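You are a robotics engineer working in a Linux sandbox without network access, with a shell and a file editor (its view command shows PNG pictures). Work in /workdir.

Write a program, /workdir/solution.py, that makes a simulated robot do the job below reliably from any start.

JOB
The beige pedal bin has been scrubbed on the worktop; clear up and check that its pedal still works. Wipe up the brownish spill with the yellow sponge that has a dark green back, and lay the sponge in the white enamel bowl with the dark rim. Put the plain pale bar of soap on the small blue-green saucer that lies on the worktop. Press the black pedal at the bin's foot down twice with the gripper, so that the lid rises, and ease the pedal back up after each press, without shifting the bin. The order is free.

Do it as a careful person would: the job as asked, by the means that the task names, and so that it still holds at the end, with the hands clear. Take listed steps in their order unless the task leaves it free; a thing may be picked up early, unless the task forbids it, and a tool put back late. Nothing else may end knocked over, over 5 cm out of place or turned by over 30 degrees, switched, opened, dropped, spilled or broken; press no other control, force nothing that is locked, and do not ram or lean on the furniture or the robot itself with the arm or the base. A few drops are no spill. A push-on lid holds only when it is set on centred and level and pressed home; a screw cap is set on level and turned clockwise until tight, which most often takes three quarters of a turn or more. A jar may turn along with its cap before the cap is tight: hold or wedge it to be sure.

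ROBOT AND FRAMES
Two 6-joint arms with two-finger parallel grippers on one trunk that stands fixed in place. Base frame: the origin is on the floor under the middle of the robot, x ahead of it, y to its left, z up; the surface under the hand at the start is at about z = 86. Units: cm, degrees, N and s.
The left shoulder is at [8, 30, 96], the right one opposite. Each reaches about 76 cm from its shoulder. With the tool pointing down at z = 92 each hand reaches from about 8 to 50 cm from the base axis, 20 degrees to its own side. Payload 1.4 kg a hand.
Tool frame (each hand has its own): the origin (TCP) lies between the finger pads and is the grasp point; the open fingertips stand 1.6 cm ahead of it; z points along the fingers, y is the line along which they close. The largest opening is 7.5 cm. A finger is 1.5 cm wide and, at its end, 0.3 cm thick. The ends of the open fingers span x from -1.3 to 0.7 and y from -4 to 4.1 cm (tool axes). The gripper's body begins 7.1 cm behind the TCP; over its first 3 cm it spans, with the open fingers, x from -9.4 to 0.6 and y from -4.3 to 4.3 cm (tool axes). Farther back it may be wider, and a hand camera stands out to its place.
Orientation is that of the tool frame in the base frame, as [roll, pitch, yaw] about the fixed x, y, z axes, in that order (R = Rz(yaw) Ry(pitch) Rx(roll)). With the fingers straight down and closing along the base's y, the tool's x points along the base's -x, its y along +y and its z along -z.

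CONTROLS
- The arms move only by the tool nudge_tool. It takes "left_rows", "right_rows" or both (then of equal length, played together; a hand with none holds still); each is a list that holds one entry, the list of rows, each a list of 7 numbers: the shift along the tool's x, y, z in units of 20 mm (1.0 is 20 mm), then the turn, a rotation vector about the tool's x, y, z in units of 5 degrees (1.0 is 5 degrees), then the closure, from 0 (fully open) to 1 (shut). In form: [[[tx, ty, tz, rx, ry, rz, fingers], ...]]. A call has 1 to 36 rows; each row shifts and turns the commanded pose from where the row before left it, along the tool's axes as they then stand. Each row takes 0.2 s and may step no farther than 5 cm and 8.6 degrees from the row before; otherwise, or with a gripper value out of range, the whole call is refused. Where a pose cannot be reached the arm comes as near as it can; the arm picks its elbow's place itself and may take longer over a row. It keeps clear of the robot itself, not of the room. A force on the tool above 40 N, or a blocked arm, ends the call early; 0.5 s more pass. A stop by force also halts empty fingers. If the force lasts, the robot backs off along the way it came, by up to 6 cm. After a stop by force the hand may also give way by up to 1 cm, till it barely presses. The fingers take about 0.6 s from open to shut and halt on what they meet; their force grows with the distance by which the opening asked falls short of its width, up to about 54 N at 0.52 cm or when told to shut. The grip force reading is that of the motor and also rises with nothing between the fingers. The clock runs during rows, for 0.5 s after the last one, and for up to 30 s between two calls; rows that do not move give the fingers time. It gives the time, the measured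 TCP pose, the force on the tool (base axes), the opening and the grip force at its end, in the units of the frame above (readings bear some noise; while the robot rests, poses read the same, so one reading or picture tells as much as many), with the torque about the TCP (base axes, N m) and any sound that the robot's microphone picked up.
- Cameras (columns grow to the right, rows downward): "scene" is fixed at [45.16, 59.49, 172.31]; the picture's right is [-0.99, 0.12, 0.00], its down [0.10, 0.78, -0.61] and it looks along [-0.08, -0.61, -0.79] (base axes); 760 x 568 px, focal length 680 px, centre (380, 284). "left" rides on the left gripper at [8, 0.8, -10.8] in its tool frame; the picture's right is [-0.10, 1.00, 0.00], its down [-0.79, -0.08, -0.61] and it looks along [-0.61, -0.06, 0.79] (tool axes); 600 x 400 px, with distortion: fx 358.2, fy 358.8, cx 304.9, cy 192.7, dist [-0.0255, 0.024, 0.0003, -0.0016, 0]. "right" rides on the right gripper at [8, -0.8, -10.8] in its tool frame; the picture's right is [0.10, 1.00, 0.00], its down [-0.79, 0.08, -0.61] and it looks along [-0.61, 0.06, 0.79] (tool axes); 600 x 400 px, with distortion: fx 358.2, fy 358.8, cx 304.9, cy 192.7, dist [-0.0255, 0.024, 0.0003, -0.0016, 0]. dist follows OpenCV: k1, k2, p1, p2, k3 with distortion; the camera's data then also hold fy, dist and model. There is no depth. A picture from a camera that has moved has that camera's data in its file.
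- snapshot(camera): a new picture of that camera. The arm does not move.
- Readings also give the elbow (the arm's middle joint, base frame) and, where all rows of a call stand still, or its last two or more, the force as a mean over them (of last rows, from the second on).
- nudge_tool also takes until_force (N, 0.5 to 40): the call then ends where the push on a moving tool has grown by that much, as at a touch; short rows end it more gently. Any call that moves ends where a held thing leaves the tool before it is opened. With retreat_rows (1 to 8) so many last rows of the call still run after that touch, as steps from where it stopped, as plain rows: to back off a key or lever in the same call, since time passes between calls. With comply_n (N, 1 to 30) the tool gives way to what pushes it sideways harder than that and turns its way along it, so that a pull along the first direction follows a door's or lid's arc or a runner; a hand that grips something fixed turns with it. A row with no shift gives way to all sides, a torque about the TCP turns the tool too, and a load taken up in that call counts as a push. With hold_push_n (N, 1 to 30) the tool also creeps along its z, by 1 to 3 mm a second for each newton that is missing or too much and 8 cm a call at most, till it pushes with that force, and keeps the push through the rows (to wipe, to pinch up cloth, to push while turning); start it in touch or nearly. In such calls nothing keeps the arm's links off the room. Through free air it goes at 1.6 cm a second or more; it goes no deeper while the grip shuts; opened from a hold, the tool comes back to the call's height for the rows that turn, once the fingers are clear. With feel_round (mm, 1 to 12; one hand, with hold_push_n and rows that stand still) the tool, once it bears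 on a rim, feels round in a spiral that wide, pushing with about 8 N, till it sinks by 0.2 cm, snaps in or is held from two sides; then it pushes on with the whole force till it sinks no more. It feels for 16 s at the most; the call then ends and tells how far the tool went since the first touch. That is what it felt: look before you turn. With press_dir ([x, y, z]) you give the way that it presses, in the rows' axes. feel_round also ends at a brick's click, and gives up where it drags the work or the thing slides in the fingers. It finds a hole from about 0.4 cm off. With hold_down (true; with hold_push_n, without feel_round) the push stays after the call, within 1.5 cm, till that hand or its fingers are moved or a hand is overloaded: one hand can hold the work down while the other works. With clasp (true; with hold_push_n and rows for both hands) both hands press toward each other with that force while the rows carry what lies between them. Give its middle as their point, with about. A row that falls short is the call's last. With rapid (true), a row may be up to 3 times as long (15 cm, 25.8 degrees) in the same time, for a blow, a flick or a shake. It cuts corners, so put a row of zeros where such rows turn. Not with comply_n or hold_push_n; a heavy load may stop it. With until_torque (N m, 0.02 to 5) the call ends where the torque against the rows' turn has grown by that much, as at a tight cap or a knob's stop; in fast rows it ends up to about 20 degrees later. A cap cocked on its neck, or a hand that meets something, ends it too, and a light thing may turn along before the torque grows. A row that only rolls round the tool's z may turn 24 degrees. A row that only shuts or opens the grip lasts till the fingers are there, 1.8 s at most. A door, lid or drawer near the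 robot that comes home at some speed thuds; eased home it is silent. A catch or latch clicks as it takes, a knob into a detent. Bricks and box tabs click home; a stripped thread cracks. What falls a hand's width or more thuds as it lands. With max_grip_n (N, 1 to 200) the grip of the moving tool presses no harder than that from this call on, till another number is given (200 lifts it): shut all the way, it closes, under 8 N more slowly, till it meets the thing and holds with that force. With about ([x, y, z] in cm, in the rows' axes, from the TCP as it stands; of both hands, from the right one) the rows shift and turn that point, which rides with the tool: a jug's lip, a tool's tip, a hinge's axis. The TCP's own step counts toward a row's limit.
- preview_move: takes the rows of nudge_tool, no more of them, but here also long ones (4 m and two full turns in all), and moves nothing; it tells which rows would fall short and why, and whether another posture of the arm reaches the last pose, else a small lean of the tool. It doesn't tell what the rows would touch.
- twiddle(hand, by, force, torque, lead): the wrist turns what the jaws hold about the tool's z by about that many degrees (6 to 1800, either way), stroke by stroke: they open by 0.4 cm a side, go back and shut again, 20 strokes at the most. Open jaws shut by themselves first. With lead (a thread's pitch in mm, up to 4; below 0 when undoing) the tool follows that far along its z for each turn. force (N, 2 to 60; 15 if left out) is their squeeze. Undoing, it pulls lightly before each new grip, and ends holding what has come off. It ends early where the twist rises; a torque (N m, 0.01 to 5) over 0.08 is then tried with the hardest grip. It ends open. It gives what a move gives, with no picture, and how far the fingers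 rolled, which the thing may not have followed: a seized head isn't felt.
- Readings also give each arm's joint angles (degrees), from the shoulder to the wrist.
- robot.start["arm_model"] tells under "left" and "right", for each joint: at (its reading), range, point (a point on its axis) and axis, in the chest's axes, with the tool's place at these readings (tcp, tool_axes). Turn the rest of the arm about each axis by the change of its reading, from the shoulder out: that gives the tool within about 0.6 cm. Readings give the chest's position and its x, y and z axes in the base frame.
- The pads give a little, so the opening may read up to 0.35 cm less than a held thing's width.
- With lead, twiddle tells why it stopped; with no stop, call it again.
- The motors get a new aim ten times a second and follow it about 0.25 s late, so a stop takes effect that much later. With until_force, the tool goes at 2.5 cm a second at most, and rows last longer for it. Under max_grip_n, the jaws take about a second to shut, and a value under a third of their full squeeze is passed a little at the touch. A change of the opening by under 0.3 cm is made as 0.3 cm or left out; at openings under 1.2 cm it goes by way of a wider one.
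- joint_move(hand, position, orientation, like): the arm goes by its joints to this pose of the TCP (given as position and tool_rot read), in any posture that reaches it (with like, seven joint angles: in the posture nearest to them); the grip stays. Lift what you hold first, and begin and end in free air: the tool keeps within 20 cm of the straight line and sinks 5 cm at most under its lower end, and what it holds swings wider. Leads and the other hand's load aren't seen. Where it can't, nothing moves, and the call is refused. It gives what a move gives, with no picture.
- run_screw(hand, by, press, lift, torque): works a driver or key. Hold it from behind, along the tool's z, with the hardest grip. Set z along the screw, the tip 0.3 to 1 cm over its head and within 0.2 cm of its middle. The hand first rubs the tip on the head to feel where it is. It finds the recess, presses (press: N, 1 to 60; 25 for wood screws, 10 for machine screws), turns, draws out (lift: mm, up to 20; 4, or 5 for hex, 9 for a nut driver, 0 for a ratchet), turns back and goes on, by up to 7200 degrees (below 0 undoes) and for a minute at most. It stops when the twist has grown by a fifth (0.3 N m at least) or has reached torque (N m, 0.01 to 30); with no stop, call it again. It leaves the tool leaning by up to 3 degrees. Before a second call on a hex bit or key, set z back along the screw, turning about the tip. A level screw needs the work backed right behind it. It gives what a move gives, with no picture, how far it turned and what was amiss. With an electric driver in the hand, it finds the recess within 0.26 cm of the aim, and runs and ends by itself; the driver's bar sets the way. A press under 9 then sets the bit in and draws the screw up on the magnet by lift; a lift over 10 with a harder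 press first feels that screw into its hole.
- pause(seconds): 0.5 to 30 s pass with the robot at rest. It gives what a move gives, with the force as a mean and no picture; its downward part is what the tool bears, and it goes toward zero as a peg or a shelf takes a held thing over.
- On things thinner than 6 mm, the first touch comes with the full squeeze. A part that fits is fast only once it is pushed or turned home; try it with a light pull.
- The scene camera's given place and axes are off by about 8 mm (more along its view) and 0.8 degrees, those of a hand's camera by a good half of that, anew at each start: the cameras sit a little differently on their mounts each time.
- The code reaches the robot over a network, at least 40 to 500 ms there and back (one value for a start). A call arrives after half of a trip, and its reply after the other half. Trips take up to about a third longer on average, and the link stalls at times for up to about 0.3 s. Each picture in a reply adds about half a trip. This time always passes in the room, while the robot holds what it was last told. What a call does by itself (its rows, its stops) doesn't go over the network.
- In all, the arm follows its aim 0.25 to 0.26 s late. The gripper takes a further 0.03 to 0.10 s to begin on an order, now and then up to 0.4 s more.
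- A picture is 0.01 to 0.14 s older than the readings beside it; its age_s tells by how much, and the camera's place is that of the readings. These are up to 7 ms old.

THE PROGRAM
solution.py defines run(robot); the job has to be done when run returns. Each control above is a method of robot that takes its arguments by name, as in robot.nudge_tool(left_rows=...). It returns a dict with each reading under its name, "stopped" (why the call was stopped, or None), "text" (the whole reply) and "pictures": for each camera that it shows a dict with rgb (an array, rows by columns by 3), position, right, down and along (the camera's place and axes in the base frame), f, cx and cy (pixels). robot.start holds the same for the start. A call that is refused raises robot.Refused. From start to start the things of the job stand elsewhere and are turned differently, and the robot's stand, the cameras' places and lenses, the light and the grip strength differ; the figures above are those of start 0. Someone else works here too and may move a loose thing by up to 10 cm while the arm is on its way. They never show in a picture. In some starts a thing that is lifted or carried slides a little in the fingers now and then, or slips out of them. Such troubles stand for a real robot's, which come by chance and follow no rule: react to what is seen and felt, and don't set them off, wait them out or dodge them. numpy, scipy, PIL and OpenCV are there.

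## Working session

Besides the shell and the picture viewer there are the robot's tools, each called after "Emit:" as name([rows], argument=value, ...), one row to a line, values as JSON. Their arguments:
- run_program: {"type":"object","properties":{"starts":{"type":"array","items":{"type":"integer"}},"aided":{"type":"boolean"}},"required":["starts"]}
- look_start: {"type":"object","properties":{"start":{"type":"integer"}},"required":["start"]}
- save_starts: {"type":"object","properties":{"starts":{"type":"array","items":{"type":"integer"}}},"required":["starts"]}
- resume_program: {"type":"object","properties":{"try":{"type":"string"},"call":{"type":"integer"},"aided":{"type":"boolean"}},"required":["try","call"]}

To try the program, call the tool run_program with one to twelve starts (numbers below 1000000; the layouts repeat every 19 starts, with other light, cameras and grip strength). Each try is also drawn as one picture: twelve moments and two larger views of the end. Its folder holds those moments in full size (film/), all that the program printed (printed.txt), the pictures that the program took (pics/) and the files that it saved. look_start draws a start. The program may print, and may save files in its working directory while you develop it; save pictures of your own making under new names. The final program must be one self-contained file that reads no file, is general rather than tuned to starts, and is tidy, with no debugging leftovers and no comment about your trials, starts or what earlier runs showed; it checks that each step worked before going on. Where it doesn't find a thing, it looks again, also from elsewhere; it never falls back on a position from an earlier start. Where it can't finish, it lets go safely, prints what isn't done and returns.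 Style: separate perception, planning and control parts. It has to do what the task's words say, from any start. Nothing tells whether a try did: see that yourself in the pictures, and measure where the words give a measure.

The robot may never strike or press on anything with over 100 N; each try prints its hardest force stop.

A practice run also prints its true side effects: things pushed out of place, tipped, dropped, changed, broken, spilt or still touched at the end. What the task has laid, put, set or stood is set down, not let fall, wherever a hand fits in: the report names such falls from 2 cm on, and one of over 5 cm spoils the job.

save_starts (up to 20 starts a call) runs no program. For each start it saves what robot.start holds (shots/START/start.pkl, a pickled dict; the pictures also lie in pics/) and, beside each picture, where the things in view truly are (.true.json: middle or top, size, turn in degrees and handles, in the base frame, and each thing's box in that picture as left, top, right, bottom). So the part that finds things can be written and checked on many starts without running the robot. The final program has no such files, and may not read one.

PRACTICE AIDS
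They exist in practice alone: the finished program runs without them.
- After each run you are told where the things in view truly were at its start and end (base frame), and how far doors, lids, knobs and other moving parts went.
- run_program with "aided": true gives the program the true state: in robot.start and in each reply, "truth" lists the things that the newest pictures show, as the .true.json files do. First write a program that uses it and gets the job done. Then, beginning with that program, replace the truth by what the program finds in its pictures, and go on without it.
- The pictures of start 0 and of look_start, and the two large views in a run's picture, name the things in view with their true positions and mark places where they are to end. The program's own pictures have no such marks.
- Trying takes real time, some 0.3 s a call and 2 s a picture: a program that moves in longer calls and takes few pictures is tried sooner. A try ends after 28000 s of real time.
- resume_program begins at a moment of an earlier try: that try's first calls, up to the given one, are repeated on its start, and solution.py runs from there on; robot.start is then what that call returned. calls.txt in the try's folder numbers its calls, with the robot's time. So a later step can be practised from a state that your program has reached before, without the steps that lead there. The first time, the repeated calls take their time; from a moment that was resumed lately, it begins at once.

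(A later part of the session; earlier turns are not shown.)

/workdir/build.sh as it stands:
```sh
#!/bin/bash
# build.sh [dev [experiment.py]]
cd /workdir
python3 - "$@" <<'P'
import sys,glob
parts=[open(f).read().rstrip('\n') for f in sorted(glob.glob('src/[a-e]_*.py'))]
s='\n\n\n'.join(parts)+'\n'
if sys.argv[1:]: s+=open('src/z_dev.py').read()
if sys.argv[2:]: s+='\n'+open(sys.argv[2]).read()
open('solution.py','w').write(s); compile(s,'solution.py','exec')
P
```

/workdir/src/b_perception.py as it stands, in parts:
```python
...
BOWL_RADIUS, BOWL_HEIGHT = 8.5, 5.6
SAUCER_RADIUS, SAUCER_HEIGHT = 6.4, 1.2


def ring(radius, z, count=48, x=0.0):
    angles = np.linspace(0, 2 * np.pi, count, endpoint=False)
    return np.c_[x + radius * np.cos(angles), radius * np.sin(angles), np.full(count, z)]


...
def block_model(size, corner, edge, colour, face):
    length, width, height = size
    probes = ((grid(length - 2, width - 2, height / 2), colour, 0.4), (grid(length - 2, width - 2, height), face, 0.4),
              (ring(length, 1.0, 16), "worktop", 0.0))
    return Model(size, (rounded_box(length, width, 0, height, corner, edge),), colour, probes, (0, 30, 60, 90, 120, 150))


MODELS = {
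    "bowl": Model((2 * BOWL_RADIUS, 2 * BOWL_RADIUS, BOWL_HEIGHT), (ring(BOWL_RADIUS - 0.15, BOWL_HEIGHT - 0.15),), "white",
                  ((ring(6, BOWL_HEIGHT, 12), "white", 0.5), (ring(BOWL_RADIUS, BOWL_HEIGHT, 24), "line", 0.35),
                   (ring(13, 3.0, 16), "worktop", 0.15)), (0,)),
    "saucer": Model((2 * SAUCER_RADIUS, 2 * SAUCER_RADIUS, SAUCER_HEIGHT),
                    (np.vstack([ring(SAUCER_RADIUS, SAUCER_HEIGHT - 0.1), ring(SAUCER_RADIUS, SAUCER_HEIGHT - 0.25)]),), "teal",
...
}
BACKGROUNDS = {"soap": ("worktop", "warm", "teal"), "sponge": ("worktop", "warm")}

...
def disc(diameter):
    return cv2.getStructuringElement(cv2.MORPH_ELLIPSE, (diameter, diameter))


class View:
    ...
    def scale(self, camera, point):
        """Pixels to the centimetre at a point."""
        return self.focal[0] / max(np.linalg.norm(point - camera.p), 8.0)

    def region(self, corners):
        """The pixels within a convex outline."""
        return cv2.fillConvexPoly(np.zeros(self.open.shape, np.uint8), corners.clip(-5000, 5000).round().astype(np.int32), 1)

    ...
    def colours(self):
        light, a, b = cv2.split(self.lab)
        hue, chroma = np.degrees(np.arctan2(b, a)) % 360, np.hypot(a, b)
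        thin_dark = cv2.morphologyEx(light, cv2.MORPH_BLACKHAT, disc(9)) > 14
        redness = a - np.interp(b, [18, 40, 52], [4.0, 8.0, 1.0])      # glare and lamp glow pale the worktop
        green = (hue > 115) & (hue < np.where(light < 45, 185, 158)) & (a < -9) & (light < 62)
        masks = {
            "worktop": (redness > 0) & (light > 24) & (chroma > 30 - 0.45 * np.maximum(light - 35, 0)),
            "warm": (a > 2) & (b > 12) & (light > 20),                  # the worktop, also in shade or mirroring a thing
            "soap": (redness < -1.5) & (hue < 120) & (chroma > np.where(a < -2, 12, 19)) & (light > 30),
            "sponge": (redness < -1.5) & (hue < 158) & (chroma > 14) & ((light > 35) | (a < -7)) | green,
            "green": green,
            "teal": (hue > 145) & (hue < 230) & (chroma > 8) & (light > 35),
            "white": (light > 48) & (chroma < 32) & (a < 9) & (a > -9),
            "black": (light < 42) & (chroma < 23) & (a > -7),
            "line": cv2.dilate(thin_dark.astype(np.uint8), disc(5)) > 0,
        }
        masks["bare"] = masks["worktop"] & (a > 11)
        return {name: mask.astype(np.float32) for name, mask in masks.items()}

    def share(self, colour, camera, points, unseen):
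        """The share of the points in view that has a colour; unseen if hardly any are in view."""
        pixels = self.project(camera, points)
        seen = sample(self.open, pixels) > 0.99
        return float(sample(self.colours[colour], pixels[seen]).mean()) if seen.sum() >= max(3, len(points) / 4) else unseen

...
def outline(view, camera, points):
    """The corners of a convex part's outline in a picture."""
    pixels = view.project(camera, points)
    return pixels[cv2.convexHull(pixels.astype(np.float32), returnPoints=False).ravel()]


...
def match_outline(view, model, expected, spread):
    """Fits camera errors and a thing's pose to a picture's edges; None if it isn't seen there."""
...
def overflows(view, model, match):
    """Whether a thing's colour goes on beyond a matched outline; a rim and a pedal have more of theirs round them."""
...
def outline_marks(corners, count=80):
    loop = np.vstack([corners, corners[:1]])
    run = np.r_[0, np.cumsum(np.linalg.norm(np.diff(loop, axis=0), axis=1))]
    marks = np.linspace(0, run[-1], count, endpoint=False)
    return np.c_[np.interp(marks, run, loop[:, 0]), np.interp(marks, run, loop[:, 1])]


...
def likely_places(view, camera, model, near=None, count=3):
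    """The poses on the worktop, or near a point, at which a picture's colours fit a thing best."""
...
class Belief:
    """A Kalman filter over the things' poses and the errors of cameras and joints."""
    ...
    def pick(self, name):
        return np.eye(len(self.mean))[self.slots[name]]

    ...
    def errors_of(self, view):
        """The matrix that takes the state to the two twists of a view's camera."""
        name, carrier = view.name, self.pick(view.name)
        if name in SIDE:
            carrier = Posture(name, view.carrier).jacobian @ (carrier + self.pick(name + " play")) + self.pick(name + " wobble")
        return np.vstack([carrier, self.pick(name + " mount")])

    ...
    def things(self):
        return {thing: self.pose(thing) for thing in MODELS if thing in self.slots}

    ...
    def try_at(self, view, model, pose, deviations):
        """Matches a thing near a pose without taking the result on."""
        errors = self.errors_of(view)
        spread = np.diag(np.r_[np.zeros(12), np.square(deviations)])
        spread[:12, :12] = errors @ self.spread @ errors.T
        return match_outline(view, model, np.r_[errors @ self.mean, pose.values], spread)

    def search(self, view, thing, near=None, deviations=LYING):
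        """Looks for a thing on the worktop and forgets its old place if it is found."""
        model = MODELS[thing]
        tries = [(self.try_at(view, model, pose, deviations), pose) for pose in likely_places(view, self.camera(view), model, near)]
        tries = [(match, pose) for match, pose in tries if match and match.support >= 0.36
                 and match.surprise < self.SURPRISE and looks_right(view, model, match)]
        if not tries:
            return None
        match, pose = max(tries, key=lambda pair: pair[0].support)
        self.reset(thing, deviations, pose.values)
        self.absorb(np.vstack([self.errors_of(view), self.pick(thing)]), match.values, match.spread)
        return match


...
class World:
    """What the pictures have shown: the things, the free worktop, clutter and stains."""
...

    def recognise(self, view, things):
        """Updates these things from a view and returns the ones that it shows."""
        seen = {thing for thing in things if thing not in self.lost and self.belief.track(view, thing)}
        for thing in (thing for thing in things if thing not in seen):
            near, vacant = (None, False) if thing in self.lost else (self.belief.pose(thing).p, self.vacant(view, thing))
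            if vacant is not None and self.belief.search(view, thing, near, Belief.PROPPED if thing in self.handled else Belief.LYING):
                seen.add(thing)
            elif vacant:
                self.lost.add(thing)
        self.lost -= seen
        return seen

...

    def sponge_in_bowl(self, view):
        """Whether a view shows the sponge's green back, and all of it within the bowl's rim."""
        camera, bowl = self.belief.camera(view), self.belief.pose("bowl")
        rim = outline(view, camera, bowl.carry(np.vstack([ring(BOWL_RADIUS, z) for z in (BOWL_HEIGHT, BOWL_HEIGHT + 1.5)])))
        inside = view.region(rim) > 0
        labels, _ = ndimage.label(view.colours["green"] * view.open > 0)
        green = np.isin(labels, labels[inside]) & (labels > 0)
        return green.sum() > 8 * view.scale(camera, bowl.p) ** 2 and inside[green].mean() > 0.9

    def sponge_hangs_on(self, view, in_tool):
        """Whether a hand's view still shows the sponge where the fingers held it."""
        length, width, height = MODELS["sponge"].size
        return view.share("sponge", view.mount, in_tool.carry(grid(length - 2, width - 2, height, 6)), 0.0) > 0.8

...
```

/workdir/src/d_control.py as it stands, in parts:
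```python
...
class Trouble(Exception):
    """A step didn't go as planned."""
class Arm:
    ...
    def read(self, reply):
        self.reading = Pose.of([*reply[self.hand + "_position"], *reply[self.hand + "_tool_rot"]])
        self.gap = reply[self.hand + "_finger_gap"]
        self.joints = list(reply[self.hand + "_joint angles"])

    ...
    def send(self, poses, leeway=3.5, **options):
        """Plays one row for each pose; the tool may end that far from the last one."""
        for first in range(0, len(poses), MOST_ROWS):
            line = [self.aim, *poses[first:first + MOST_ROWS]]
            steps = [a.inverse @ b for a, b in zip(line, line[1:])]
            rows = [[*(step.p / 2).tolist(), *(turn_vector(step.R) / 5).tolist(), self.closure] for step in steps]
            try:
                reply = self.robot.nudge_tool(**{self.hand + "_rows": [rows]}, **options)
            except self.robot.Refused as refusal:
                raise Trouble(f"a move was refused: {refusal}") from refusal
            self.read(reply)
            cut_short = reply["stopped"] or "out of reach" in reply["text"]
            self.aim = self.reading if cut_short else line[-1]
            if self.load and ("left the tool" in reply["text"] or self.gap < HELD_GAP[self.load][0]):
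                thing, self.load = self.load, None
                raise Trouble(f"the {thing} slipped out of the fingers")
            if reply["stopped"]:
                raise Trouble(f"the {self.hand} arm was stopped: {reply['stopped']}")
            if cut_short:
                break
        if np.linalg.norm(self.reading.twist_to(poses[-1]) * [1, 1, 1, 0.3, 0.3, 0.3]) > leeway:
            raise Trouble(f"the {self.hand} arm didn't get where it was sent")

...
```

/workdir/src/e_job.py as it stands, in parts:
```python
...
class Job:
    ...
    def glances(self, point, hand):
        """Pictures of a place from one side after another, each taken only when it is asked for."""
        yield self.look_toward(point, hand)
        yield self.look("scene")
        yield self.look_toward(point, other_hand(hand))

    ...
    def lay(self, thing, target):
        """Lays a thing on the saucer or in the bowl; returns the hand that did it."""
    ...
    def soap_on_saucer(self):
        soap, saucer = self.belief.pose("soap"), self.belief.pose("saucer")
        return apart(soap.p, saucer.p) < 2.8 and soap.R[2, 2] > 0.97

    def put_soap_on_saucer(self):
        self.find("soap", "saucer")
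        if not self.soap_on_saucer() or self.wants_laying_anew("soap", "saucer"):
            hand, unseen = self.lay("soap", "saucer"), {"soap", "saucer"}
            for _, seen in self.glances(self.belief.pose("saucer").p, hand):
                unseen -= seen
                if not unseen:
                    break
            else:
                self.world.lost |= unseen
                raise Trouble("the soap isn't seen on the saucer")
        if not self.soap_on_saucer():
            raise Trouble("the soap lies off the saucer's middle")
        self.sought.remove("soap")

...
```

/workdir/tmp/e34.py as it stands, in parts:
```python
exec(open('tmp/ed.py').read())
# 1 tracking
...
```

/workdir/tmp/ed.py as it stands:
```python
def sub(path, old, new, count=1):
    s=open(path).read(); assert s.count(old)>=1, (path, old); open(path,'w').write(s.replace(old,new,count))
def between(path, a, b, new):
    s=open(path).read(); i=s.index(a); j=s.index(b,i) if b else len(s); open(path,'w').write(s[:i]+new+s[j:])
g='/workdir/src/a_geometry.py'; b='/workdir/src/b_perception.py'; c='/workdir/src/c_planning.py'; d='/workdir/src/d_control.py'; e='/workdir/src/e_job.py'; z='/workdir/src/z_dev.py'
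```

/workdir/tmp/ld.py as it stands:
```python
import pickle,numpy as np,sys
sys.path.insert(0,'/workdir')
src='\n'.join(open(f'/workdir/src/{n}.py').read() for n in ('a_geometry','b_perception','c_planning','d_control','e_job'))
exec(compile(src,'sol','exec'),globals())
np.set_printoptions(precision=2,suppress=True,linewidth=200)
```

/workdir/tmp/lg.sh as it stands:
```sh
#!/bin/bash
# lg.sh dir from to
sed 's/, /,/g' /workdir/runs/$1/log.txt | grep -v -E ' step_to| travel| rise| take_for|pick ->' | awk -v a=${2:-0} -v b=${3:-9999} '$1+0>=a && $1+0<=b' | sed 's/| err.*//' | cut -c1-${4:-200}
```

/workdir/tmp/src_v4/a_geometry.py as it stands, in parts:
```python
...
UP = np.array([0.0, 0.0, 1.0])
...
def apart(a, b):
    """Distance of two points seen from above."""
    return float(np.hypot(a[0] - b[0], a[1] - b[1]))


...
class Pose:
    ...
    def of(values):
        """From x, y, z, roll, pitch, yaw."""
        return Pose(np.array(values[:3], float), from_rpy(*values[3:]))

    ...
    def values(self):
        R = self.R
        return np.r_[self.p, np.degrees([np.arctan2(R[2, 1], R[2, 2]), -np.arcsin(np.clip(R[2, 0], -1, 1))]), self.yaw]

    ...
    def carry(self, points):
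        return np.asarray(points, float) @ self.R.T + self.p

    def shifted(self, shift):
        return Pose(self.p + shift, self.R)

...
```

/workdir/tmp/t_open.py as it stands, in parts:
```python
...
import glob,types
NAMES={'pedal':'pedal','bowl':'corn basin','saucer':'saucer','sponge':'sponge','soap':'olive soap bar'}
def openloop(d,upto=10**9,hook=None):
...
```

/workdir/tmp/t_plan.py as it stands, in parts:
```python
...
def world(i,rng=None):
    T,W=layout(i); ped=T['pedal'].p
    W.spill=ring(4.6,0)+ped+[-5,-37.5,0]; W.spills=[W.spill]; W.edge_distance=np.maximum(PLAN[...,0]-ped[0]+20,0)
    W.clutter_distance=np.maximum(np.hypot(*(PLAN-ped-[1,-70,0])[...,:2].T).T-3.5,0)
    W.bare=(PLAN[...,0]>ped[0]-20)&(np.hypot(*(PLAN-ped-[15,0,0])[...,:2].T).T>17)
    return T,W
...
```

View /workdir/tmp/v.png

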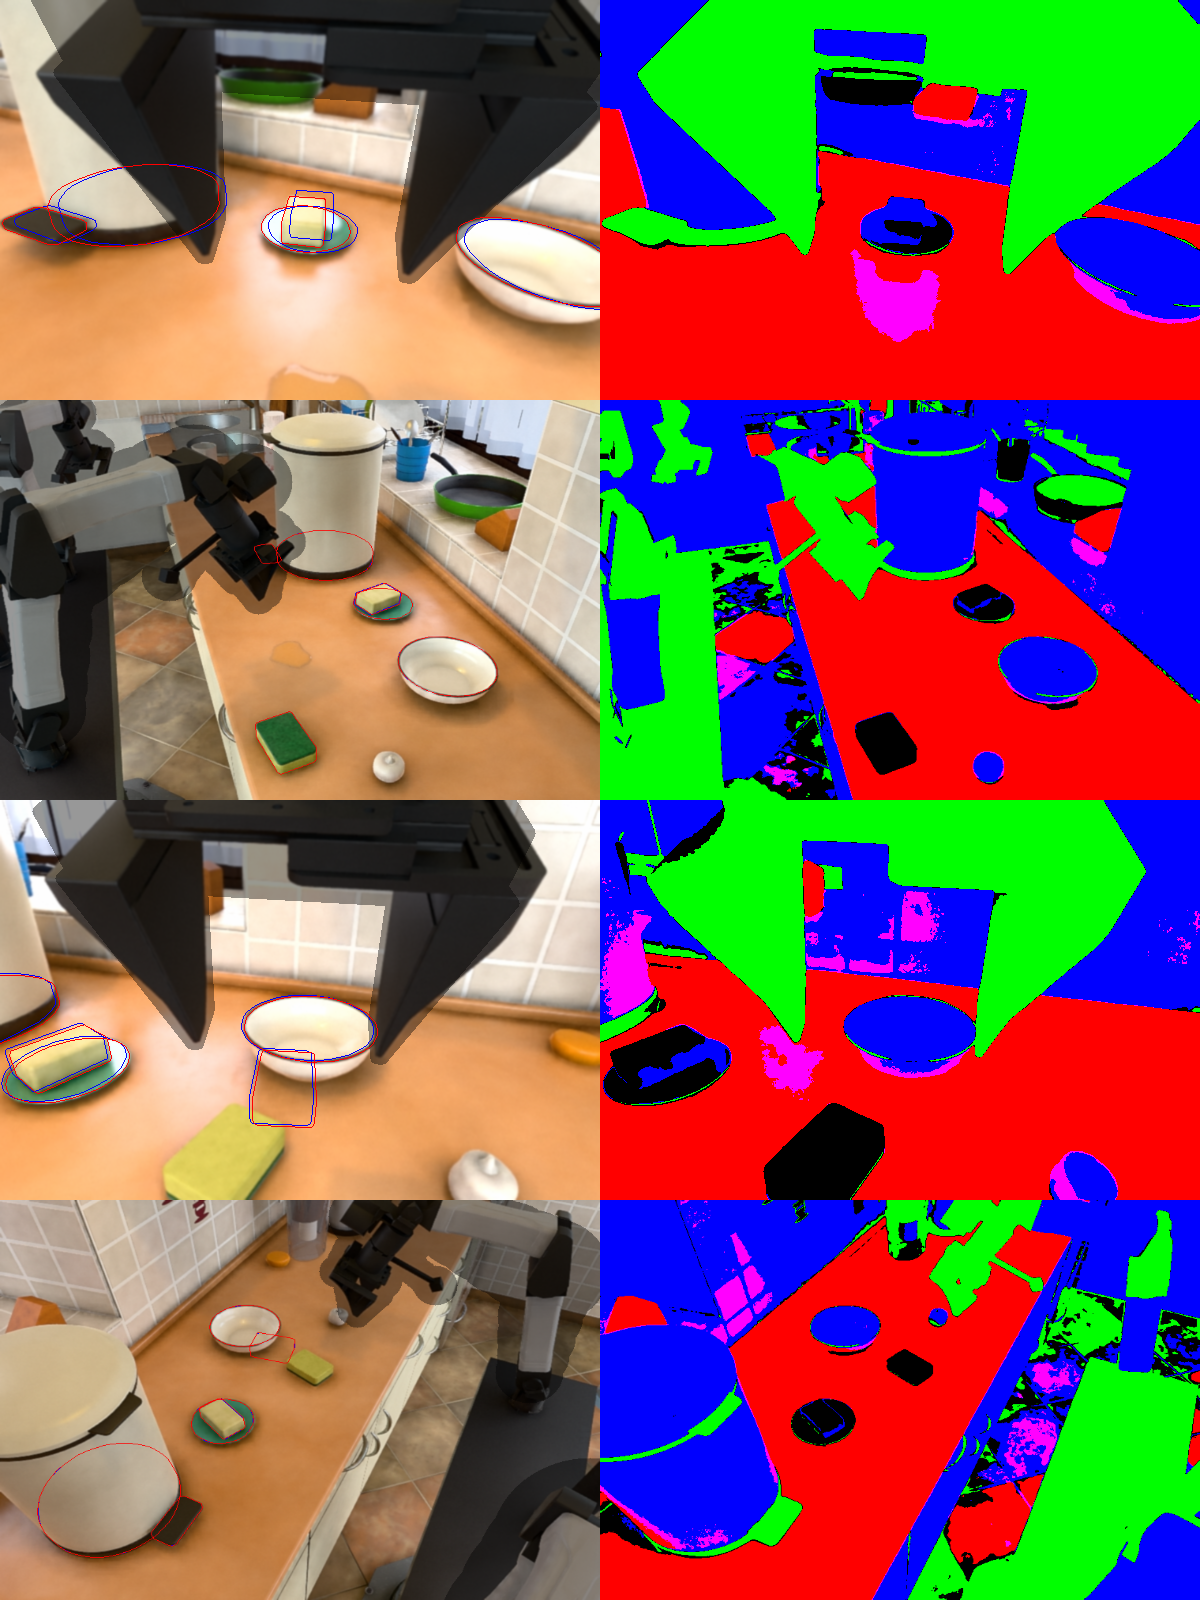

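```bash
cd /workdir; export OMP_NUM_THREADS=1; cat > tmp/t_d1.py <<'E'
__name__='x'; exec(open('/workdir/tmp/t_open.py').read())
def hook(i,v,W,arms,T):
    if i in want:
        B=W.belief; M=MODELS[thing]; matrix=np.vstack([B.errors_of(v),B.pick(thing)])
        cam=B.camera(v); p=B.pose(thing)
        print(i,v.name,'probes',[v.share(c,cam,p.carry(pts),-1) for pts,c,l in M.probes],end=' ')
        global judge_outline
        j=judge_outline
        def jj(view,model,values,points,gate):
            camera, pose = view.camera(values), Pose.of(values[12:]); corners = outline(view, camera, pose.carry(model.parts[0]))
            inside = (cv2.erode(view.region(corners), disc(5)) > 0) & (view.open > 0)
            print('probe %.2f bare %.2f share %.2f'%(view.share(model.probes[0][1], camera, pose.carry(model.probes[0][0]), 1.0),view.colours["bare"][inside].mean(),(np.linalg.norm(outline_marks(corners)[:, None] - points, axis=2).min(axis=1) < gate).mean()),end=' ')
            return j(view,model,values,points,gate)
        judge_outline=jj
        m=match_outline(v,M,matrix@B.mean,matrix@B.spread@matrix.T); judge_outline=j
        print(m and (round(m.surprise,1),m.support,overflows(v,M,m)))
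run,thing=sys.argv[1:3]; want=[int(a) for a in sys.argv[3:]]
openloop('runs/'+run,max(want)+1,hook)
E
python3 tmp/t_d1.py 034_start68 saucer 54 57 66 68 69 72 75; tmp/lg.sh 034_start60 185 215 200; tmp/lg.sh 034_start90 145 168 200 | grep -v '^ *[0-9.]*   #'
```

```text
54 scene probes [1.0, 1.0] probe 1.00 bare 0.00 share 0.61 (0.1, 0.6125, np.False_)
57 scene probes [1.0, 0.99609375] probe 1.00 bare 0.00 share 0.17 None
66 right probes [-1, -1] None
68 right probes [0.3587890565395355, 0.875] probe 0.31 bare 0.00 share 0.20 (0.4, 0.2, np.False_)
69 scene probes [0.3519531190395355, 0.98828125] probe 0.35 bare 0.00 share 0.17 None
72 left probes [0.4000000059604645, 0.8125] probe 0.35 bare 0.00 share 0.15 None
75 scene probes [0.35205078125, 0.98828125] probe 0.35 bare 0.00 share 0.16 None
186.8   #108 r n3 [72.61,-24.62,96.77] lag [-0.26,0.07,0.24] [0.1,0.3,0.3] f [-8.8,-0.8,-2.0] gap 5.57 3.8 
189.0   #109 r n7 [75.78,-24.45,92.59] lag [0.04,0.12,0.64] [0.1,-0.8,0.5] f [-9.8,-0.2,-0.6] gap 5.57 3.7 
190.1   #110 r n1 [75.79,-24.44,92.27] lag [0.05,0.13,0.82] [0.1,-0.6,0.5] f [-1.5,-0.9,1.3] gap 5.57 4.6 
191.1   #111 r n1 [75.89,-24.45,92.02] lag [0.15,0.12,1.07] [0.1,-1.0,0.5] f [7.0,0.7,2.1] gap 5.57 3.5 
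192.1   #112 r n1 [75.98,-24.48,91.78] lag [0.24,0.09,1.33] [0.1,-1.3,0.4] f [7.3,1.1,2.8] gap 5.57 4.0 
193.1   #113 r n1 [76.05,-24.45,91.62] lag [0.31,0.12,1.67] [0.1,-1.7,0.3] f [1.3,1.4,2.6] gap 5.57 3.8 
194.2   #114 r n1 [76.23,-24.46,91.54] lag [0.49,0.11,2.09] [0.2,-2.4,0.3] f [2.6,0.0,3.1] gap 5.57 3.9 
195.2   #115 r n1 [76.35,-24.5,91.48] lag [0.61,0.07,2.53] [0.2,-2.8,0.3] f [2.1,-0.3,4.1] gap 5.57 3.7 
195.2 let_go right
197.3   #116 r n3 [76.49,-24.42,91.66] lag [0.75,0.15,2.71] [0.4,-3.6,0.1] f [1.0,0.3,-0.2] gap 7.45 0.0 
200.3   #117 r n11 [71.57,-24.92,95.38] lag [-0.53,-0.17,-3.29] [0.0,0.2,-0.0] f [6.7,0.3,0.2] gap 7.45 0.2 
200.3 #118 look right []  
200.3 sponge_hangs_on => False
200.3 lay -> right
200.3 sponge_in_bowl right
200.3 look_toward . right
204.0   #119 r n11 [44.38,-27.01,104.17] lag [-0.45,-0.18,-3.17] [0.1,0.8,-0.0] f [5.2,0.6,0.6] gap 7.45 0.1 
204.0 #120 look right ['bowl'] bowl[77.8,-24.0,86.0,-1.1] 
204.0 look_toward -> (. {'bowl'})
204.0 sponge_in_bowl => True
204.0 sponge_in_bowl -> True
204.0 press_pedal
204.0 find pedal
208.9   #121 r n16 [14.21,-54.83,99.92] lag [-0.61,-0.63,-2.25] [-0.2,0.1,0.3] f [1.8,-1.1,1.4] gap 7.45 0.0 
148.1 TROUBLE the sponge slipped out of the fingers
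148.1 recover
149.7 let_go right
154.3 #95 look right ['bowl'] bowl[71.0,-5.7,86.0,-1.2] 
154.3 put_sponge_in_bowl
154.3 find bowl
154.3 sponge_in_bowl right
154.3 look_toward . right
156.7 #97 look right ['bowl'] bowl[71.0,-5.7,86.0,-1.1] 
156.7 look_toward -> (. {'bowl'})
156.7 sponge_in_bowl => False
156.7 #98 look scene ['bowl','pedal','saucer'] bowl[71.0,-5.7,86.0,-1.2] pedal[54.1,51.5,86.0,1.5] saucer[77.7,26.5,86.0,3.1] 
156.7 sponge_in_bowl => False
156.7 look_toward . left
166.4 #101 look left ['bowl'] bowl[70.9,-5.7,86.0,-1.2] 
166.4 look_toward -> (. {'bowl'})
166.4 sponge_in_bowl => False
166.4 sponge_in_bowl -> False
166.4 find sponge
166.4 #102 look scene ['pedal','saucer','sponge'] pedal[54.1,51.5,86.0,1.5] saucer[77.6,26.5,86.0,2.9] sponge[76.8,27.0,86.1,81.6] 
166.4 lay sponge bowl
166.4 TROUBLE no hand can take the sponge for this
166.4 recover
```

```bash
cd /workdir; export OMP_NUM_THREADS=1; cat > tmp/t_d2.py <<'E'
exec(open('/workdir/tmp/ld.py').read())
rec=pickle.load(open('runs/034_start60/rec.pkl','rb'))
for i in (115,116,117):
    n,k,r=rec[i]; print(i,n,{a:(np.sum(b[0],0) if 'rows' in a else b) for a,b in k.items()},r['stopped']); print('\n'.join(l for l in r['text'].split('\n') if not l.startswith(('left','chest'))))
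E
python3 tmp/t_d2.py; grep -E ' #1(0[0-9]|1[0-9]|2[0-9]) ' runs/034_start60/log.txt | cut -c1-230 | head -40
```

```text
115 nudge_tool {'right_rows': array([ 0.22, -0.  ,  0.11,  0.  ,  0.  ,  0.  ,  1.  ])} None
time: 195.2
right_position: [76.35, -24.5, 91.48]
right_tool_rot: [179.2, 65.6, -175.7]
right_ft_force: [2.1, -0.3, 4.1]
right_ft_torque: [0.05, 0.22, 0.05]
right_finger_gap: 5.57
right_gripper_force: 3.7
right_joint angles: [4.3, 62.6, 0.0, 47.5, 4.3, 89.2, 0.0]
right_elbow: [31.41, -28.11, 108.21]
right joints allow a turn about the tool's z of: [120.0, -120.0]
116 nudge_tool {'right_rows': array([0., 0., 0., 0., 0., 0., 0.]), 'max_grip_n': 200} None
time: 197.3
right_position: [76.49, -24.42, 91.66]
right_tool_rot: [178.8, 66.4, -176.3]
right_ft_force: [1.0, 0.3, -0.2]
right_mean force: [0.01, -0.02, -0.29]
right_ft_torque: [0.01, -0.01, 0.01]
right_finger_gap: 7.45
right_gripper_force: 0.0
right_joint angles: [4.4, 62.4, 0.0, 47.9, 3.3, 89.4, 0.3]
right_elbow: [31.29, -28.11, 108.21]
right hand out of reach, approached as far as the arm can: row 1 (row 1: the arm is stretched; short by 0.0 cm and 3.0 degrees)
right joints allow a turn about the tool's z of: [110.0, -120.0]
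117 nudge_tool {'right_rows': array([-2.33,  0.05, -3.42, -0.  , -0.  ,  0.  ,  0.  ])} None
time: 200.3
right_position: [71.57, -24.92, 95.38]
right_tool_rot: [178.7, 66.2, -176.4]
right_ft_force: [6.7, 0.3, 0.2]
right_ft_torque: [-0.01, -0.09, -0.03]
right_finger_gap: 7.45
right_gripper_force: 0.2
right_joint angles: [4.2, 45.8, 0.0, 70.1, -2.1, 89.3, 0.3]
right_elbow: [26.9, -28.5, 114.4]
right joints allow a turn about the tool's z of: [120.0, -120.0]
173.9   #100 r n3 [51.48, -22.74, 88.7] lag [-0.3, -0.2, -0.04] [-0.4, 0.0, 0.2] f [-4.6, -2.0, 0.7] gap 7.46 0.1 
176.7   #101 r n3 [51.73, -22.73, 88.89] lag [-0.05, -0.19, 0.15] [-0.3, -0.3, 0.1] f [-1.7, -1.0, 0.8] gap 5.57 4.2 
179.1   #102 r n8 [49.16, -23.14, 93.93] lag [0.22, 0.02, -0.17] [0.0, 0.2, -0.1] f [6.5, 1.0, -0.9] gap 5.57 3.9 
179.1 #103 look right ['sponge'] sponge[52.2, -22.3, 86.0, 17.5] | err  pedal[-1.2, 0.3] bowl[-1.1, 0.7] saucer[-1.0, 0.5] sponge[2.0, 0.6] soap[-1.0, 0.4]
179.1 #104 look scene ['bowl', 'pedal', 'saucer'] bowl[77.9, -24.0, 86.0, -0.9] pedal[53.8, 20.3, 86.0, 1.1] saucer[60.3, -3.8, 86.0, 2.5] | err  pedal[-1.2, 0.3] bowl[-1.1, 0.7] saucer[-1.0, 0.5] sponge[2.0, 0.6] soap[-1.0, 0.4]
184.1   #105 r n14 [71.56, -24.71, 98.99] lag [-0.12, 0.07, 0.46] [0.1, -0.5, 0.3] f [-10.3, -0.7, -2.6] gap 5.57 3.5 
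184.1 #106 look right ['sponge'] sponge[52.2, -22.3, 86.0, 17.5] | err  pedal[-1.2, 0.3] bowl[-1.1, 0.7] saucer[-1.0, 0.5] sponge[-20.6, 2.0] soap[-1.0, 0.4]
184.1 #107 look scene ['bowl', 'pedal', 'saucer'] bowl[77.8, -23.9, 86.0, -1.0] pedal[53.8, 20.3, 86.0, 1.1] saucer[60.2, -3.8, 86.1, 2.8] | err  pedal[-1.2, 0.3] bowl[-1.2, 0.8] saucer[-1.1, 0.5] sponge[-20.7, 2.0] soap[-1.1, 0.4
186.8   #108 r n3 [72.61, -24.62, 96.77] lag [-0.26, 0.07, 0.24] [0.1, 0.3, 0.3] f [-8.8, -0.8, -2.0] gap 5.57 3.8 
189.0   #109 r n7 [75.78, -24.45, 92.59] lag [0.04, 0.12, 0.64] [0.1, -0.8, 0.5] f [-9.8, -0.2, -0.6] gap 5.57 3.7 
190.1   #110 r n1 [75.79, -24.44, 92.27] lag [0.05, 0.13, 0.82] [0.1, -0.6, 0.5] f [-1.5, -0.9, 1.3] gap 5.57 4.6 
191.1   #111 r n1 [75.89, -24.45, 92.02] lag [0.15, 0.12, 1.07] [0.1, -1.0, 0.5] f [7.0, 0.7, 2.1] gap 5.57 3.5 
192.1   #112 r n1 [75.98, -24.48, 91.78] lag [0.24, 0.09, 1.33] [0.1, -1.3, 0.4] f [7.3, 1.1, 2.8] gap 5.57 4.0 
193.1   #113 r n1 [76.05, -24.45, 91.62] lag [0.31, 0.12, 1.67] [0.1, -1.7, 0.3] f [1.3, 1.4, 2.6] gap 5.57 3.8 
194.2   #114 r n1 [76.23, -24.46, 91.54] lag [0.49, 0.11, 2.09] [0.2, -2.4, 0.3] f [2.6, 0.0, 3.1] gap 5.57 3.9 
195.2   #115 r n1 [76.35, -24.5, 91.48] lag [0.61, 0.07, 2.53] [0.2, -2.8, 0.3] f [2.1, -0.3, 4.1] gap 5.57 3.7 
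197.3   #116 r n3 [76.49, -24.42, 91.66] lag [0.75, 0.15, 2.71] [0.4, -3.6, 0.1] f [1.0, 0.3, -0.2] gap 7.45 0.0 
200.3   #117 r n11 [71.57, -24.92, 95.38] lag [-0.53, -0.17, -3.29] [0.0, 0.2, -0.0] f [6.7, 0.3, 0.2] gap 7.45 0.2 
200.3 #118 look right []  | err  pedal[-1.2, 0.3] bowl[0.8, 0.5] saucer[-1.1, 0.5] sponge[0.8, 0.0] soap[-1.1, 0.4]
204.0   #119 r n11 [44.38, -27.01, 104.17] lag [-0.45, -0.18, -3.17] [0.1, 0.8, -0.0] f [5.2, 0.6, 0.6] gap 7.45 0.1 
204.0 #120 look right ['bowl'] bowl[77.8, -24.0, 86.0, -1.1] | err  pedal[-1.2, 0.3] bowl[1.7, 0.6] saucer[-1.1, 0.5] sponge[1.6, 0.1] soap[-1.1, 0.4]
208.9   #121 r n16 [14.21, -54.83, 99.92] lag [-0.61, -0.63, -2.25] [-0.2, 0.1, 0.3] f [1.8, -1.1, 1.4] gap 7.45 0.0 
216.4   #122 l n33 [50.78, 19.32, 95.65] lag [-0.21, -0.33, 0.29] [-0.7, -0.6, 0.2] f [-6.7, 3.8, -2.1] gap 7.5 0.1 
216.4 #123 look left ['pedal'] pedal[53.8, 20.3, 86.0, 1.0] | err  pedal[-1.2, 0.3] bowl[1.7, 0.7] saucer[-1.1, 0.5] sponge[1.6, 0.1] soap[-1.1, 0.4]
218.2   #124 l n2 [50.76, 19.68, 94.87] lag [-0.18, -0.3, 0.32] [-0.7, -0.1, 0.2] f [-3.4, 1.2, -0.6] gap 7.5 0.1 
219.5   #125 l n2 [50.82, 19.69, 93.38] lag [-0.1, -0.24, -0.13] [-0.3, 0.6, 0.2] f [3.9, -2.2, 1.5] gap 7.5 0.1 
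220.5   #126 l n1 [50.68, 19.74, 92.44] lag [-0.19, -0.13, -0.73] [0.2, 1.3, 0.3] f [6.7, -2.9, 1.3] gap 7.5 0.1 
221.6   #127 l n1 [50.77, 19.75, 92.32] lag [-0.1, -0.12, -0.55] [0.0, 0.9, 0.1] f [7.9, -4.9, 1.4] gap 7.5 0.0 
222.6   #128 l n1 [50.79, 19.73, 92.27] lag [-0.08, -0.14, -0.3] [0.0, 0.9, 0.1] f [7.6, -4.7, 2.4] gap 7.49 0.2 
222.6 #129 look scene ['bowl'] bowl[75.0, -23.9, 86.0, 1.1] | err  pedal[-1.2, 0.3] bowl[-1.1, 0.7] saucer[-1.1, 0.5] sponge[1.6, 0.1] soap[-1.1, 0.4]
```

```bash
cd /workdir; export OMP_NUM_THREADS=1; cat > tmp/t_d3.py <<'E'
exec(open('/workdir/tmp/ld.py').read())
rows=[]
for run,calls in (('034_start90',(95,97,98)),('034_start83',None),('034_start88',None)):
    rec=pickle.load(open(f'runs/{run}/rec.pkl','rb'))
    if not calls:
        j=[i for i,(n,k,r) in enumerate(rec) if n=='joint_move'][0]; calls=[i for i,(n,k,r) in enumerate(rec) if n=='snapshot' and i>j][:3]
    ims=[]
    for i in calls:
        cam=rec[i][1]['camera']; im=rec[i][2]['pictures'][cam]['rgb'][...,::-1]; ims.append(cv2.resize(im if cam=='scene' else im[::-1,::-1],(510,340)))
    rows.append(np.hstack(ims)); print(run,calls)
cv2.imwrite('tmp/v.png',np.vstack(rows))
E
python3 tmp/t_d3.py; for s in 83 88; do sed -n '/slipped/,/press_pedal/p' runs/034_start$s/log.txt | grep -v '   #' | sed 's/| err.*//' | cut -c1-170; done
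```

```text
034_start90 (95, 97, 98)
034_start83 [96, 98, 99]
034_start88 [95, 97, 100]
159.6 TROUBLE the sponge slipped out of the fingers
159.6 recover
161.4 let_go right
163.1 rise right 7.0
165.8 #96 look right ['bowl'] bowl[73.9, -18.4, 86.0, -1.5] 
165.8 put_sponge_in_bowl
165.8 find bowl
165.8 sponge_in_bowl right
165.8 look_toward . right
165.8 travel right [43.5, -23.6, 107.0]b10t26
168.6 #98 look right ['bowl', 'saucer'] bowl[73.9, -18.4, 86.0, -1.5] saucer[65.5, 3.0, 86.0, 1.8] 
168.6 look_toward -> (. {'saucer', 'bowl'})
168.6 sponge_in_bowl => False
168.6 #99 look scene ['bowl', 'pedal', 'saucer', 'sponge'] bowl[73.8, -18.4, 86.0, -1.6] pedal[54.7, 29.9, 86.0, 0.2] saucer[65.5, 2.9, 86.0, 1.8] sponge[70.3, -21.3, 86.
168.6 sponge_in_bowl => True
168.6 sponge_in_bowl -> True
168.6 wants_laying_anew sponge bowl
168.6 wants_laying_anew -> False
168.6 press_pedal
149.4 TROUBLE the sponge slipped out of the fingers
149.4 recover
151.1 let_go right
152.7 rise right 7.0
155.3 #95 look right ['bowl'] bowl[64.8, -21.1, 86.0, -1.4] 
155.3 put_sponge_in_bowl
155.3 find bowl
155.3 sponge_in_bowl right
155.3 look_toward . right
155.3 travel right [43.1, -24.4, 107.0]b9t26
157.5 #97 look right ['bowl'] bowl[64.8, -21.1, 86.0, -1.3] 
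157.5 look_toward -> (. {'bowl'})
157.5 sponge_in_bowl => True
157.5 sponge_in_bowl -> True
157.5 wants_laying_anew sponge bowl
157.5 wants_laying_anew -> False
157.5 press_pedal
```

View /workdir/tmp/v.png

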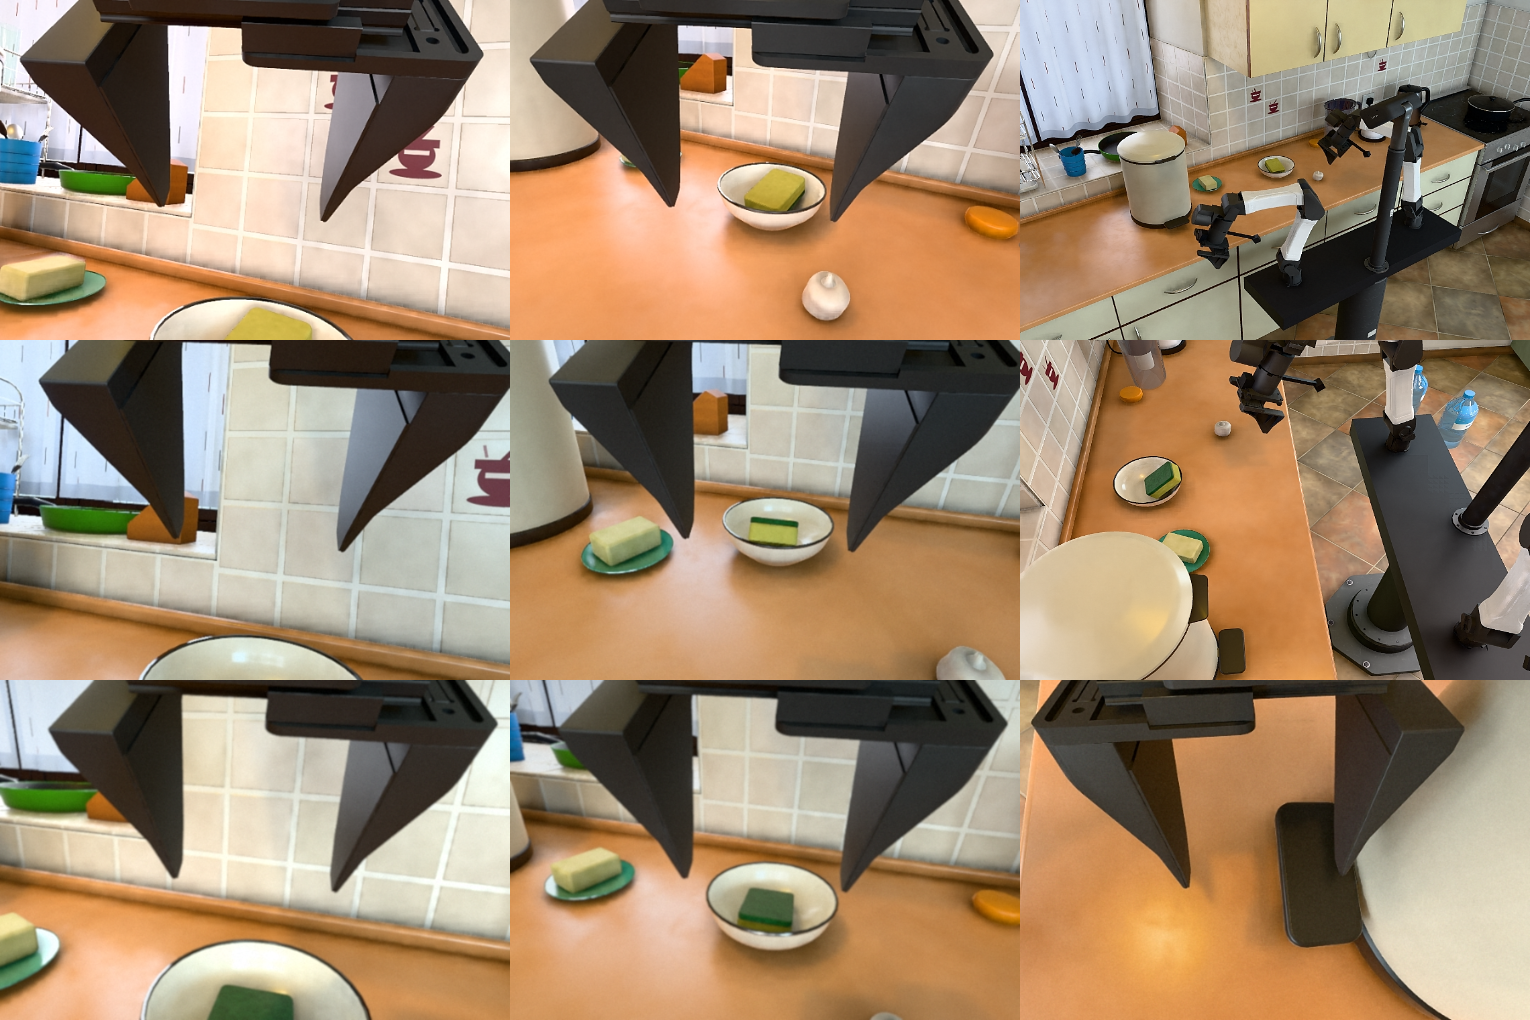

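```bash
cd /workdir; cat > tmp/e35.py <<'E'
exec(open('tmp/ed.py').read())
sub(b,'BACKGROUNDS = {','TUMBLED = {"soap": MODELS["soap"], "sponge": block_model(MODELS["sponge"].size, 0.7, 0.15, "sponge", "sponge")}    # either side up\nBACKGROUNDS = {')
sub(b,"SAUCER_RADIUS, SAUCER_HEIGHT = 6.4, 1.2\n","SAUCER_RADIUS, SAUCER_HEIGHT = 6.4, 1.2\nDISH_FLOOR = 1.0                                # how high a thing lies on the saucer or in the bowl\n")
between(b,"    def search(self, view, thing, near=None","        tries = [(match, pose) for match",'''    def search(self, view, thing, model, places, deviations):
        """Looks for a thing at these places and forgets its old one if it is found."""
        tries = [(self.try_at(view, model, pose, deviations), pose) for pose in places]
''')
sub(b,"    def recognise(self, view, things):",'''    def search(self, view, thing, near):
        """Looks for a thing anywhere or near a point; once handled it may lie on a dish, but not where the other block lies."""
        belief = self.belief
        if thing not in self.handled:
            return belief.search(view, thing, MODELS[thing], likely_places(view, belief.camera(view), MODELS[thing], near), Belief.LYING)
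        known = {other: pose.p for other, pose in belief.things.items() if other not in self.lost | {thing}}
        places = []
        for place in likely_places(view, belief.camera(view), TUMBLED[thing], near):
            there = {other for other, point in known.items() if apart(place.p, point) < 6}
            if not there & set(TUMBLED):
                places.append(place.shifted(DISH_FLOOR * UP) if there else place)
        return belief.search(view, thing, TUMBLED[thing], places, Belief.PROPPED)

    def recognise(self, view, things):''')
sub(b,"self.belief.search(view, thing, near, Belief.PROPPED if thing in self.handled else Belief.LYING)","self.search(view, thing, near)")
sub(b,'''            "green": green,
''','''            "green": green,
            "vivid": green | (hue > 92) & (hue < 125) & (a < -5) & (chroma > 34),     # the sponge without its glow on the bowl
''')
between(b,"    def sponge_in_bowl(self, view):","    def sponge_hangs_on",'''    def saucer_shows(self, view):
        """Whether a view shows the saucer's colour at its place, as it does round a thing that lies on it."""
        probes, colour, _ = MODELS["saucer"].probes[0]
        return view.share(colour, self.belief.camera(view), self.belief.pose("saucer").carry(probes), 0.0) > 0.2

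    def sponge_in_bowl(self, view):
        """Whether a view shows the sponge, and all of it within the bowl's rim."""
        camera, bowl = self.belief.camera(view), self.belief.pose("bowl")
        rim = outline(view, camera, bowl.carry(np.vstack([ring(BOWL_RADIUS, z) for z in (BOWL_HEIGHT, BOWL_HEIGHT + 1.5)])))
        inside = view.region(rim) > 0
        labels, _ = ndimage.label(view.colours["vivid"] * view.open > 0)
        sponge = np.isin(labels, labels[inside]) & (labels > 0)
        return sponge.sum() > 10 * view.scale(camera, bowl.p) ** 2 and inside[sponge].mean() > 0.9

''')
between(e,'''            hand, unseen = self.lay("soap"''','''        if not self.soap_on_saucer():
            raise''','''            glances = self.glances(self.belief.pose("saucer").p, self.lay("soap", "saucer"))
            if not any("soap" in seen and ("saucer" in seen or self.world.saucer_shows(view)) for view, seen in glances):
                self.world.lost.add("soap")
                raise Trouble("the soap isn't seen on the saucer")
''')
sub(d,'''            self.read(reply)
            cut_short = reply["stopped"] or "out of reach" in reply["text"]
            self.aim = self.reading if cut_short else line[-1]
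''','''            give = self.reading.p - self.aim.p
            self.read(reply)
            fell_short = "out of reach" in reply["text"]        # the robot then aims at the nearest pose that it reaches
            self.aim = self.reading if reply["stopped"] else self.reading.shifted(-give) if fell_short else line[-1]
''')
sub(d,"            if cut_short:\n","            if fell_short:\n")
E
python3 tmp/e35.py; ./build.sh dev; export OMP_NUM_THREADS=1
cat > tmp/t_bowl.py <<'E'
# bowl and saucer checks on every recorded view, against the truth
__name__='x'; exec(open('/workdir/tmp/t_open.py').read())
for d in sorted(glob.glob(sys.argv[1])):
    o=[]; s=[]; views=[]
    def hook(i,v,W,arms,T): views.append((i,v,dict(T),any(a.load for a in arms.values())))
    rec_=World.recognise
    def rg(W,v,things):
        seen=rec_(W,v,things); i,_,T,held=views[-1]; B=W.belief
        if i>20 and not held and 'corn basin' in T:
            if 'bowl' in seen:
                t=apart(T['sponge']['centre'],T['corn basin']['centre'])<7; r=bool(W.sponge_in_bowl(v))
                if t or r: o.append(f"{i}{v.name[0]}"+('+' if t and r else 'MISS' if t else 'FALSE')+('(%.1f)'%apart(B.pose('sponge').p,T['sponge']['centre']) if 'sponge' in seen else ''))
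            if 'soap' in seen and apart(T['olive soap bar']['centre'],T['saucer']['centre'])<4 and len(s)<4: s.append(f"{i}{v.name[0]}"+'sS'['saucer' in seen]+'-+'[int(W.saucer_shows(v))])
        return seen
    World.recognise=rg
    r=openloop(d,hook=hook)[2]; World.recognise=rec_
    print(d[5:],*o[:5],'|',*s,'|',r[r.index('missed'):r.index('slides')].replace("'",''),flush=True)
E
timeout 570 python3 tmp/t_bowl.py 'runs/03[14]_*'
```

```text
031_start39 98r+ 100r+ 111s+(1.4) 122s+(1.4) 137s+(1.4) | 44lS+ 46lS+ 49rs- 52rs- | missed [] lost [] 
031_start40 98rMISS 100rMISS 111sMISS 122s+ 137sMISS | 43rs+ 45rS+ 72rs+ 74rS+ | missed [] lost [] 
031_start41 97rMISS 99r+ 111s+ 124s+(1.2) 139s+ | 43rs+ 45rS+ 74rs+ 76rs+ | missed [] lost [] 
031_start42 102r+ 104r+ 114sMISS 126sMISS 140sMISS | 47ls- 49lS+ 52rs- 55rs- | missed [] lost [#9l sponge, #9l bowl] 
031_start43 100r+ 102r+ 111s+ 123s+ 139s+ | 46lS+ 48lS+ 78rs+ 80rs- | missed [] lost [] 
031_start44 104r+ 106r+ 117s+(1.0) 128s+(1.0) 143s+(1.0) | 46lS+ 48lS+ 80lS+ 104rs- | missed [] lost [] 
031_start45 98r+ 100r+ 112s+(2.9) 123s+(2.9) 138s+(0.3) | 43lS+ 45lS+ 72rs+ 74rs- | missed [] lost [#112s OFF sponge 2.9, #123s OFF sponge 2.9] 
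031_start46 102r+ 104r+ 116s+ 127s+ 142s+ | 43rS+ 45rs- 46ss- 49lS+ | missed [] lost [] 
031_start47 103r+ 105r+ 116s+ 127s+ 142s+ | 43lS+ 45lS+ 75rs+ 105rs+ | missed [] lost [] 
031_start48 102r+ 104r+ 114s+ 126s+ 140s+ | 47lS+ 49lS+ 52rs- 77rs+ | missed [] lost [] 
031_start49 98r+ 100r+ 112s+ 123s+ 138s+ | 44rs- 46rS+ 72rs+ 74rS+ | missed [] lost [] 
031_start50 101r+ 103r+ 114s+(0.7) 126s+(0.7) 141s+(0.7) | 45lS+ 47lS+ 75rs- 77rs- | missed [] lost [] 
034_start60 120r+ 129s+(1.8) 143s+(1.8) 156s+(1.8) 169s+(1.8) | 43rs+ 45rS+ 64rs+ 66rs+ | missed [] lost [#103r OFF soap 5.6] 
034_start65 121r+ 123r+ 135s+ 146s+ 162s+ | 44rS+ 46rs- 47sS+ 69rs- | missed [] lost [] 
034_start68 258r+ 260r+ 273s+ 284s+ 299s+ | 66rs- 68rs+ 69ss+ 72ls+ | missed [] lost [] 
034_start77 103r+ 105r+ 116s+ 127s+ 142s+ | 40lS+ 54rs+ 78rs+ 80rs+ | missed [] lost [] 
034_start78 118rMISS(17.5) 120r+ 131s+ 142s+(7.2) 157s+(7.3) | 42rs+ 44rs- 45sS+ 64rs- | missed [] lost [#118r OFF sponge 17.5, #142s OFF sponge 7.2, #157s OFF sponge 7.3, #168s OFF sponge 7.3] 
034_start83 96rMISS 98r+ 99s+(1.9) 112s+ 123s+(2.1) | 44lS+ 46lS+ 74rs+ 76rs+ | missed [] lost [] 
034_start88 95r+ 97r+ 108s+ 120s+ 135s+ | 44lS+ 46lS+ 49rs- 73rs- | missed [] lost [] 
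034_start89 103r+ 105r+ 114s+ 127s+ 142s+ | 40lS+ 78rs+ 80rs+ 82rs- | missed [] lost [] 
034_start90 95rMISS 97rMISS(2.4) 98s+ 101l+ 123s+ | 43ls- 45lS+ 77rs- 80rs- | missed [] lost [] 
034_start92 121r+ 123r+ 136s+ 147s+ 163s+ | 44ls+ 46lS+ 66rS+ 95rS+ | missed [] lost [] 
034_start93 119r+ 121r+ | 66lS+ 68lS+ 95rs- 97rS+ | missed [] lost [] 
034_start94 | 43lS+ 45lS+ 73rs- 75rs+ | missed [] lost [] 
```

```bash
cd /workdir; export OMP_NUM_THREADS=1; cat > tmp/t_d4.py <<'E'
__name__='x'; exec(open('/workdir/tmp/t_open.py').read())
ims=[]
for a in sys.argv[1:]:
    run,n=a.split(':'); n=int(n); keep=[]
    W,_,_=openloop('runs/'+run,n+1,lambda i,v,W,arms,T: keep.append(v)); v=keep[-1]
    camera, bowl = W.belief.camera(v), W.belief.pose("bowl")
    rim = outline(v, camera, bowl.carry(np.vstack([ring(BOWL_RADIUS, z) for z in (BOWL_HEIGHT, BOWL_HEIGHT + 1.5)]))); inside = v.region(rim) > 0
    for col in ('green','vivid'):
        labels, _ = ndimage.label(v.colours[col] * v.open > 0); sp = np.isin(labels, labels[inside]) & (labels > 0)
        print(a,col,'area %.1f in %.2f'%(sp.sum()/v.scale(camera, bowl.p) ** 2,inside[sp].mean() if sp.any() else 0),end='; ')
    print()
    im=(v.rgb[...,::-1]*255).astype(np.uint8).copy(); m=im.copy(); m[v.colours['vivid']>0]=(255,0,255); m[v.colours['green']>0]=(0,255,0); cv2.polylines(m,[rim.astype(np.int32)],True,(255,0,0))
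    u,w=rim.mean(0).astype(int); r=int(np.ptp(rim[:,0])*0.7)
    ims.append(np.vstack([cv2.resize(cv2.copyMakeBorder(x,r,r,r,r,0)[w:w+2*r,u:u+2*r],(250,250)) for x in (im,m)]))
cv2.imwrite('tmp/v.png',np.hstack(ims))
E
python3 tmp/t_d4.py 031_start40:98 031_start40:100 031_start40:111 031_start41:97 031_start42:114 034_start90:97
```

```text
031_start40:98 green area 7.6 in 1.00; 031_start40:98 vivid area 7.6 in 1.00; 
031_start40:100 green area 8.7 in 1.00; 031_start40:100 vivid area 8.7 in 1.00; 
031_start40:111 green area 7.8 in 1.00; 031_start40:111 vivid area 8.2 in 1.00; 
031_start41:97 green area 2.0 in 1.00; 031_start41:97 vivid area 2.0 in 1.00; 
031_start42:114 green area 89.5 in 0.68; 031_start42:114 vivid area 93.8 in 0.69; 
034_start90:97 green area 0.2 in 1.00; 034_start90:97 vivid area 3.3 in 1.00; 
```

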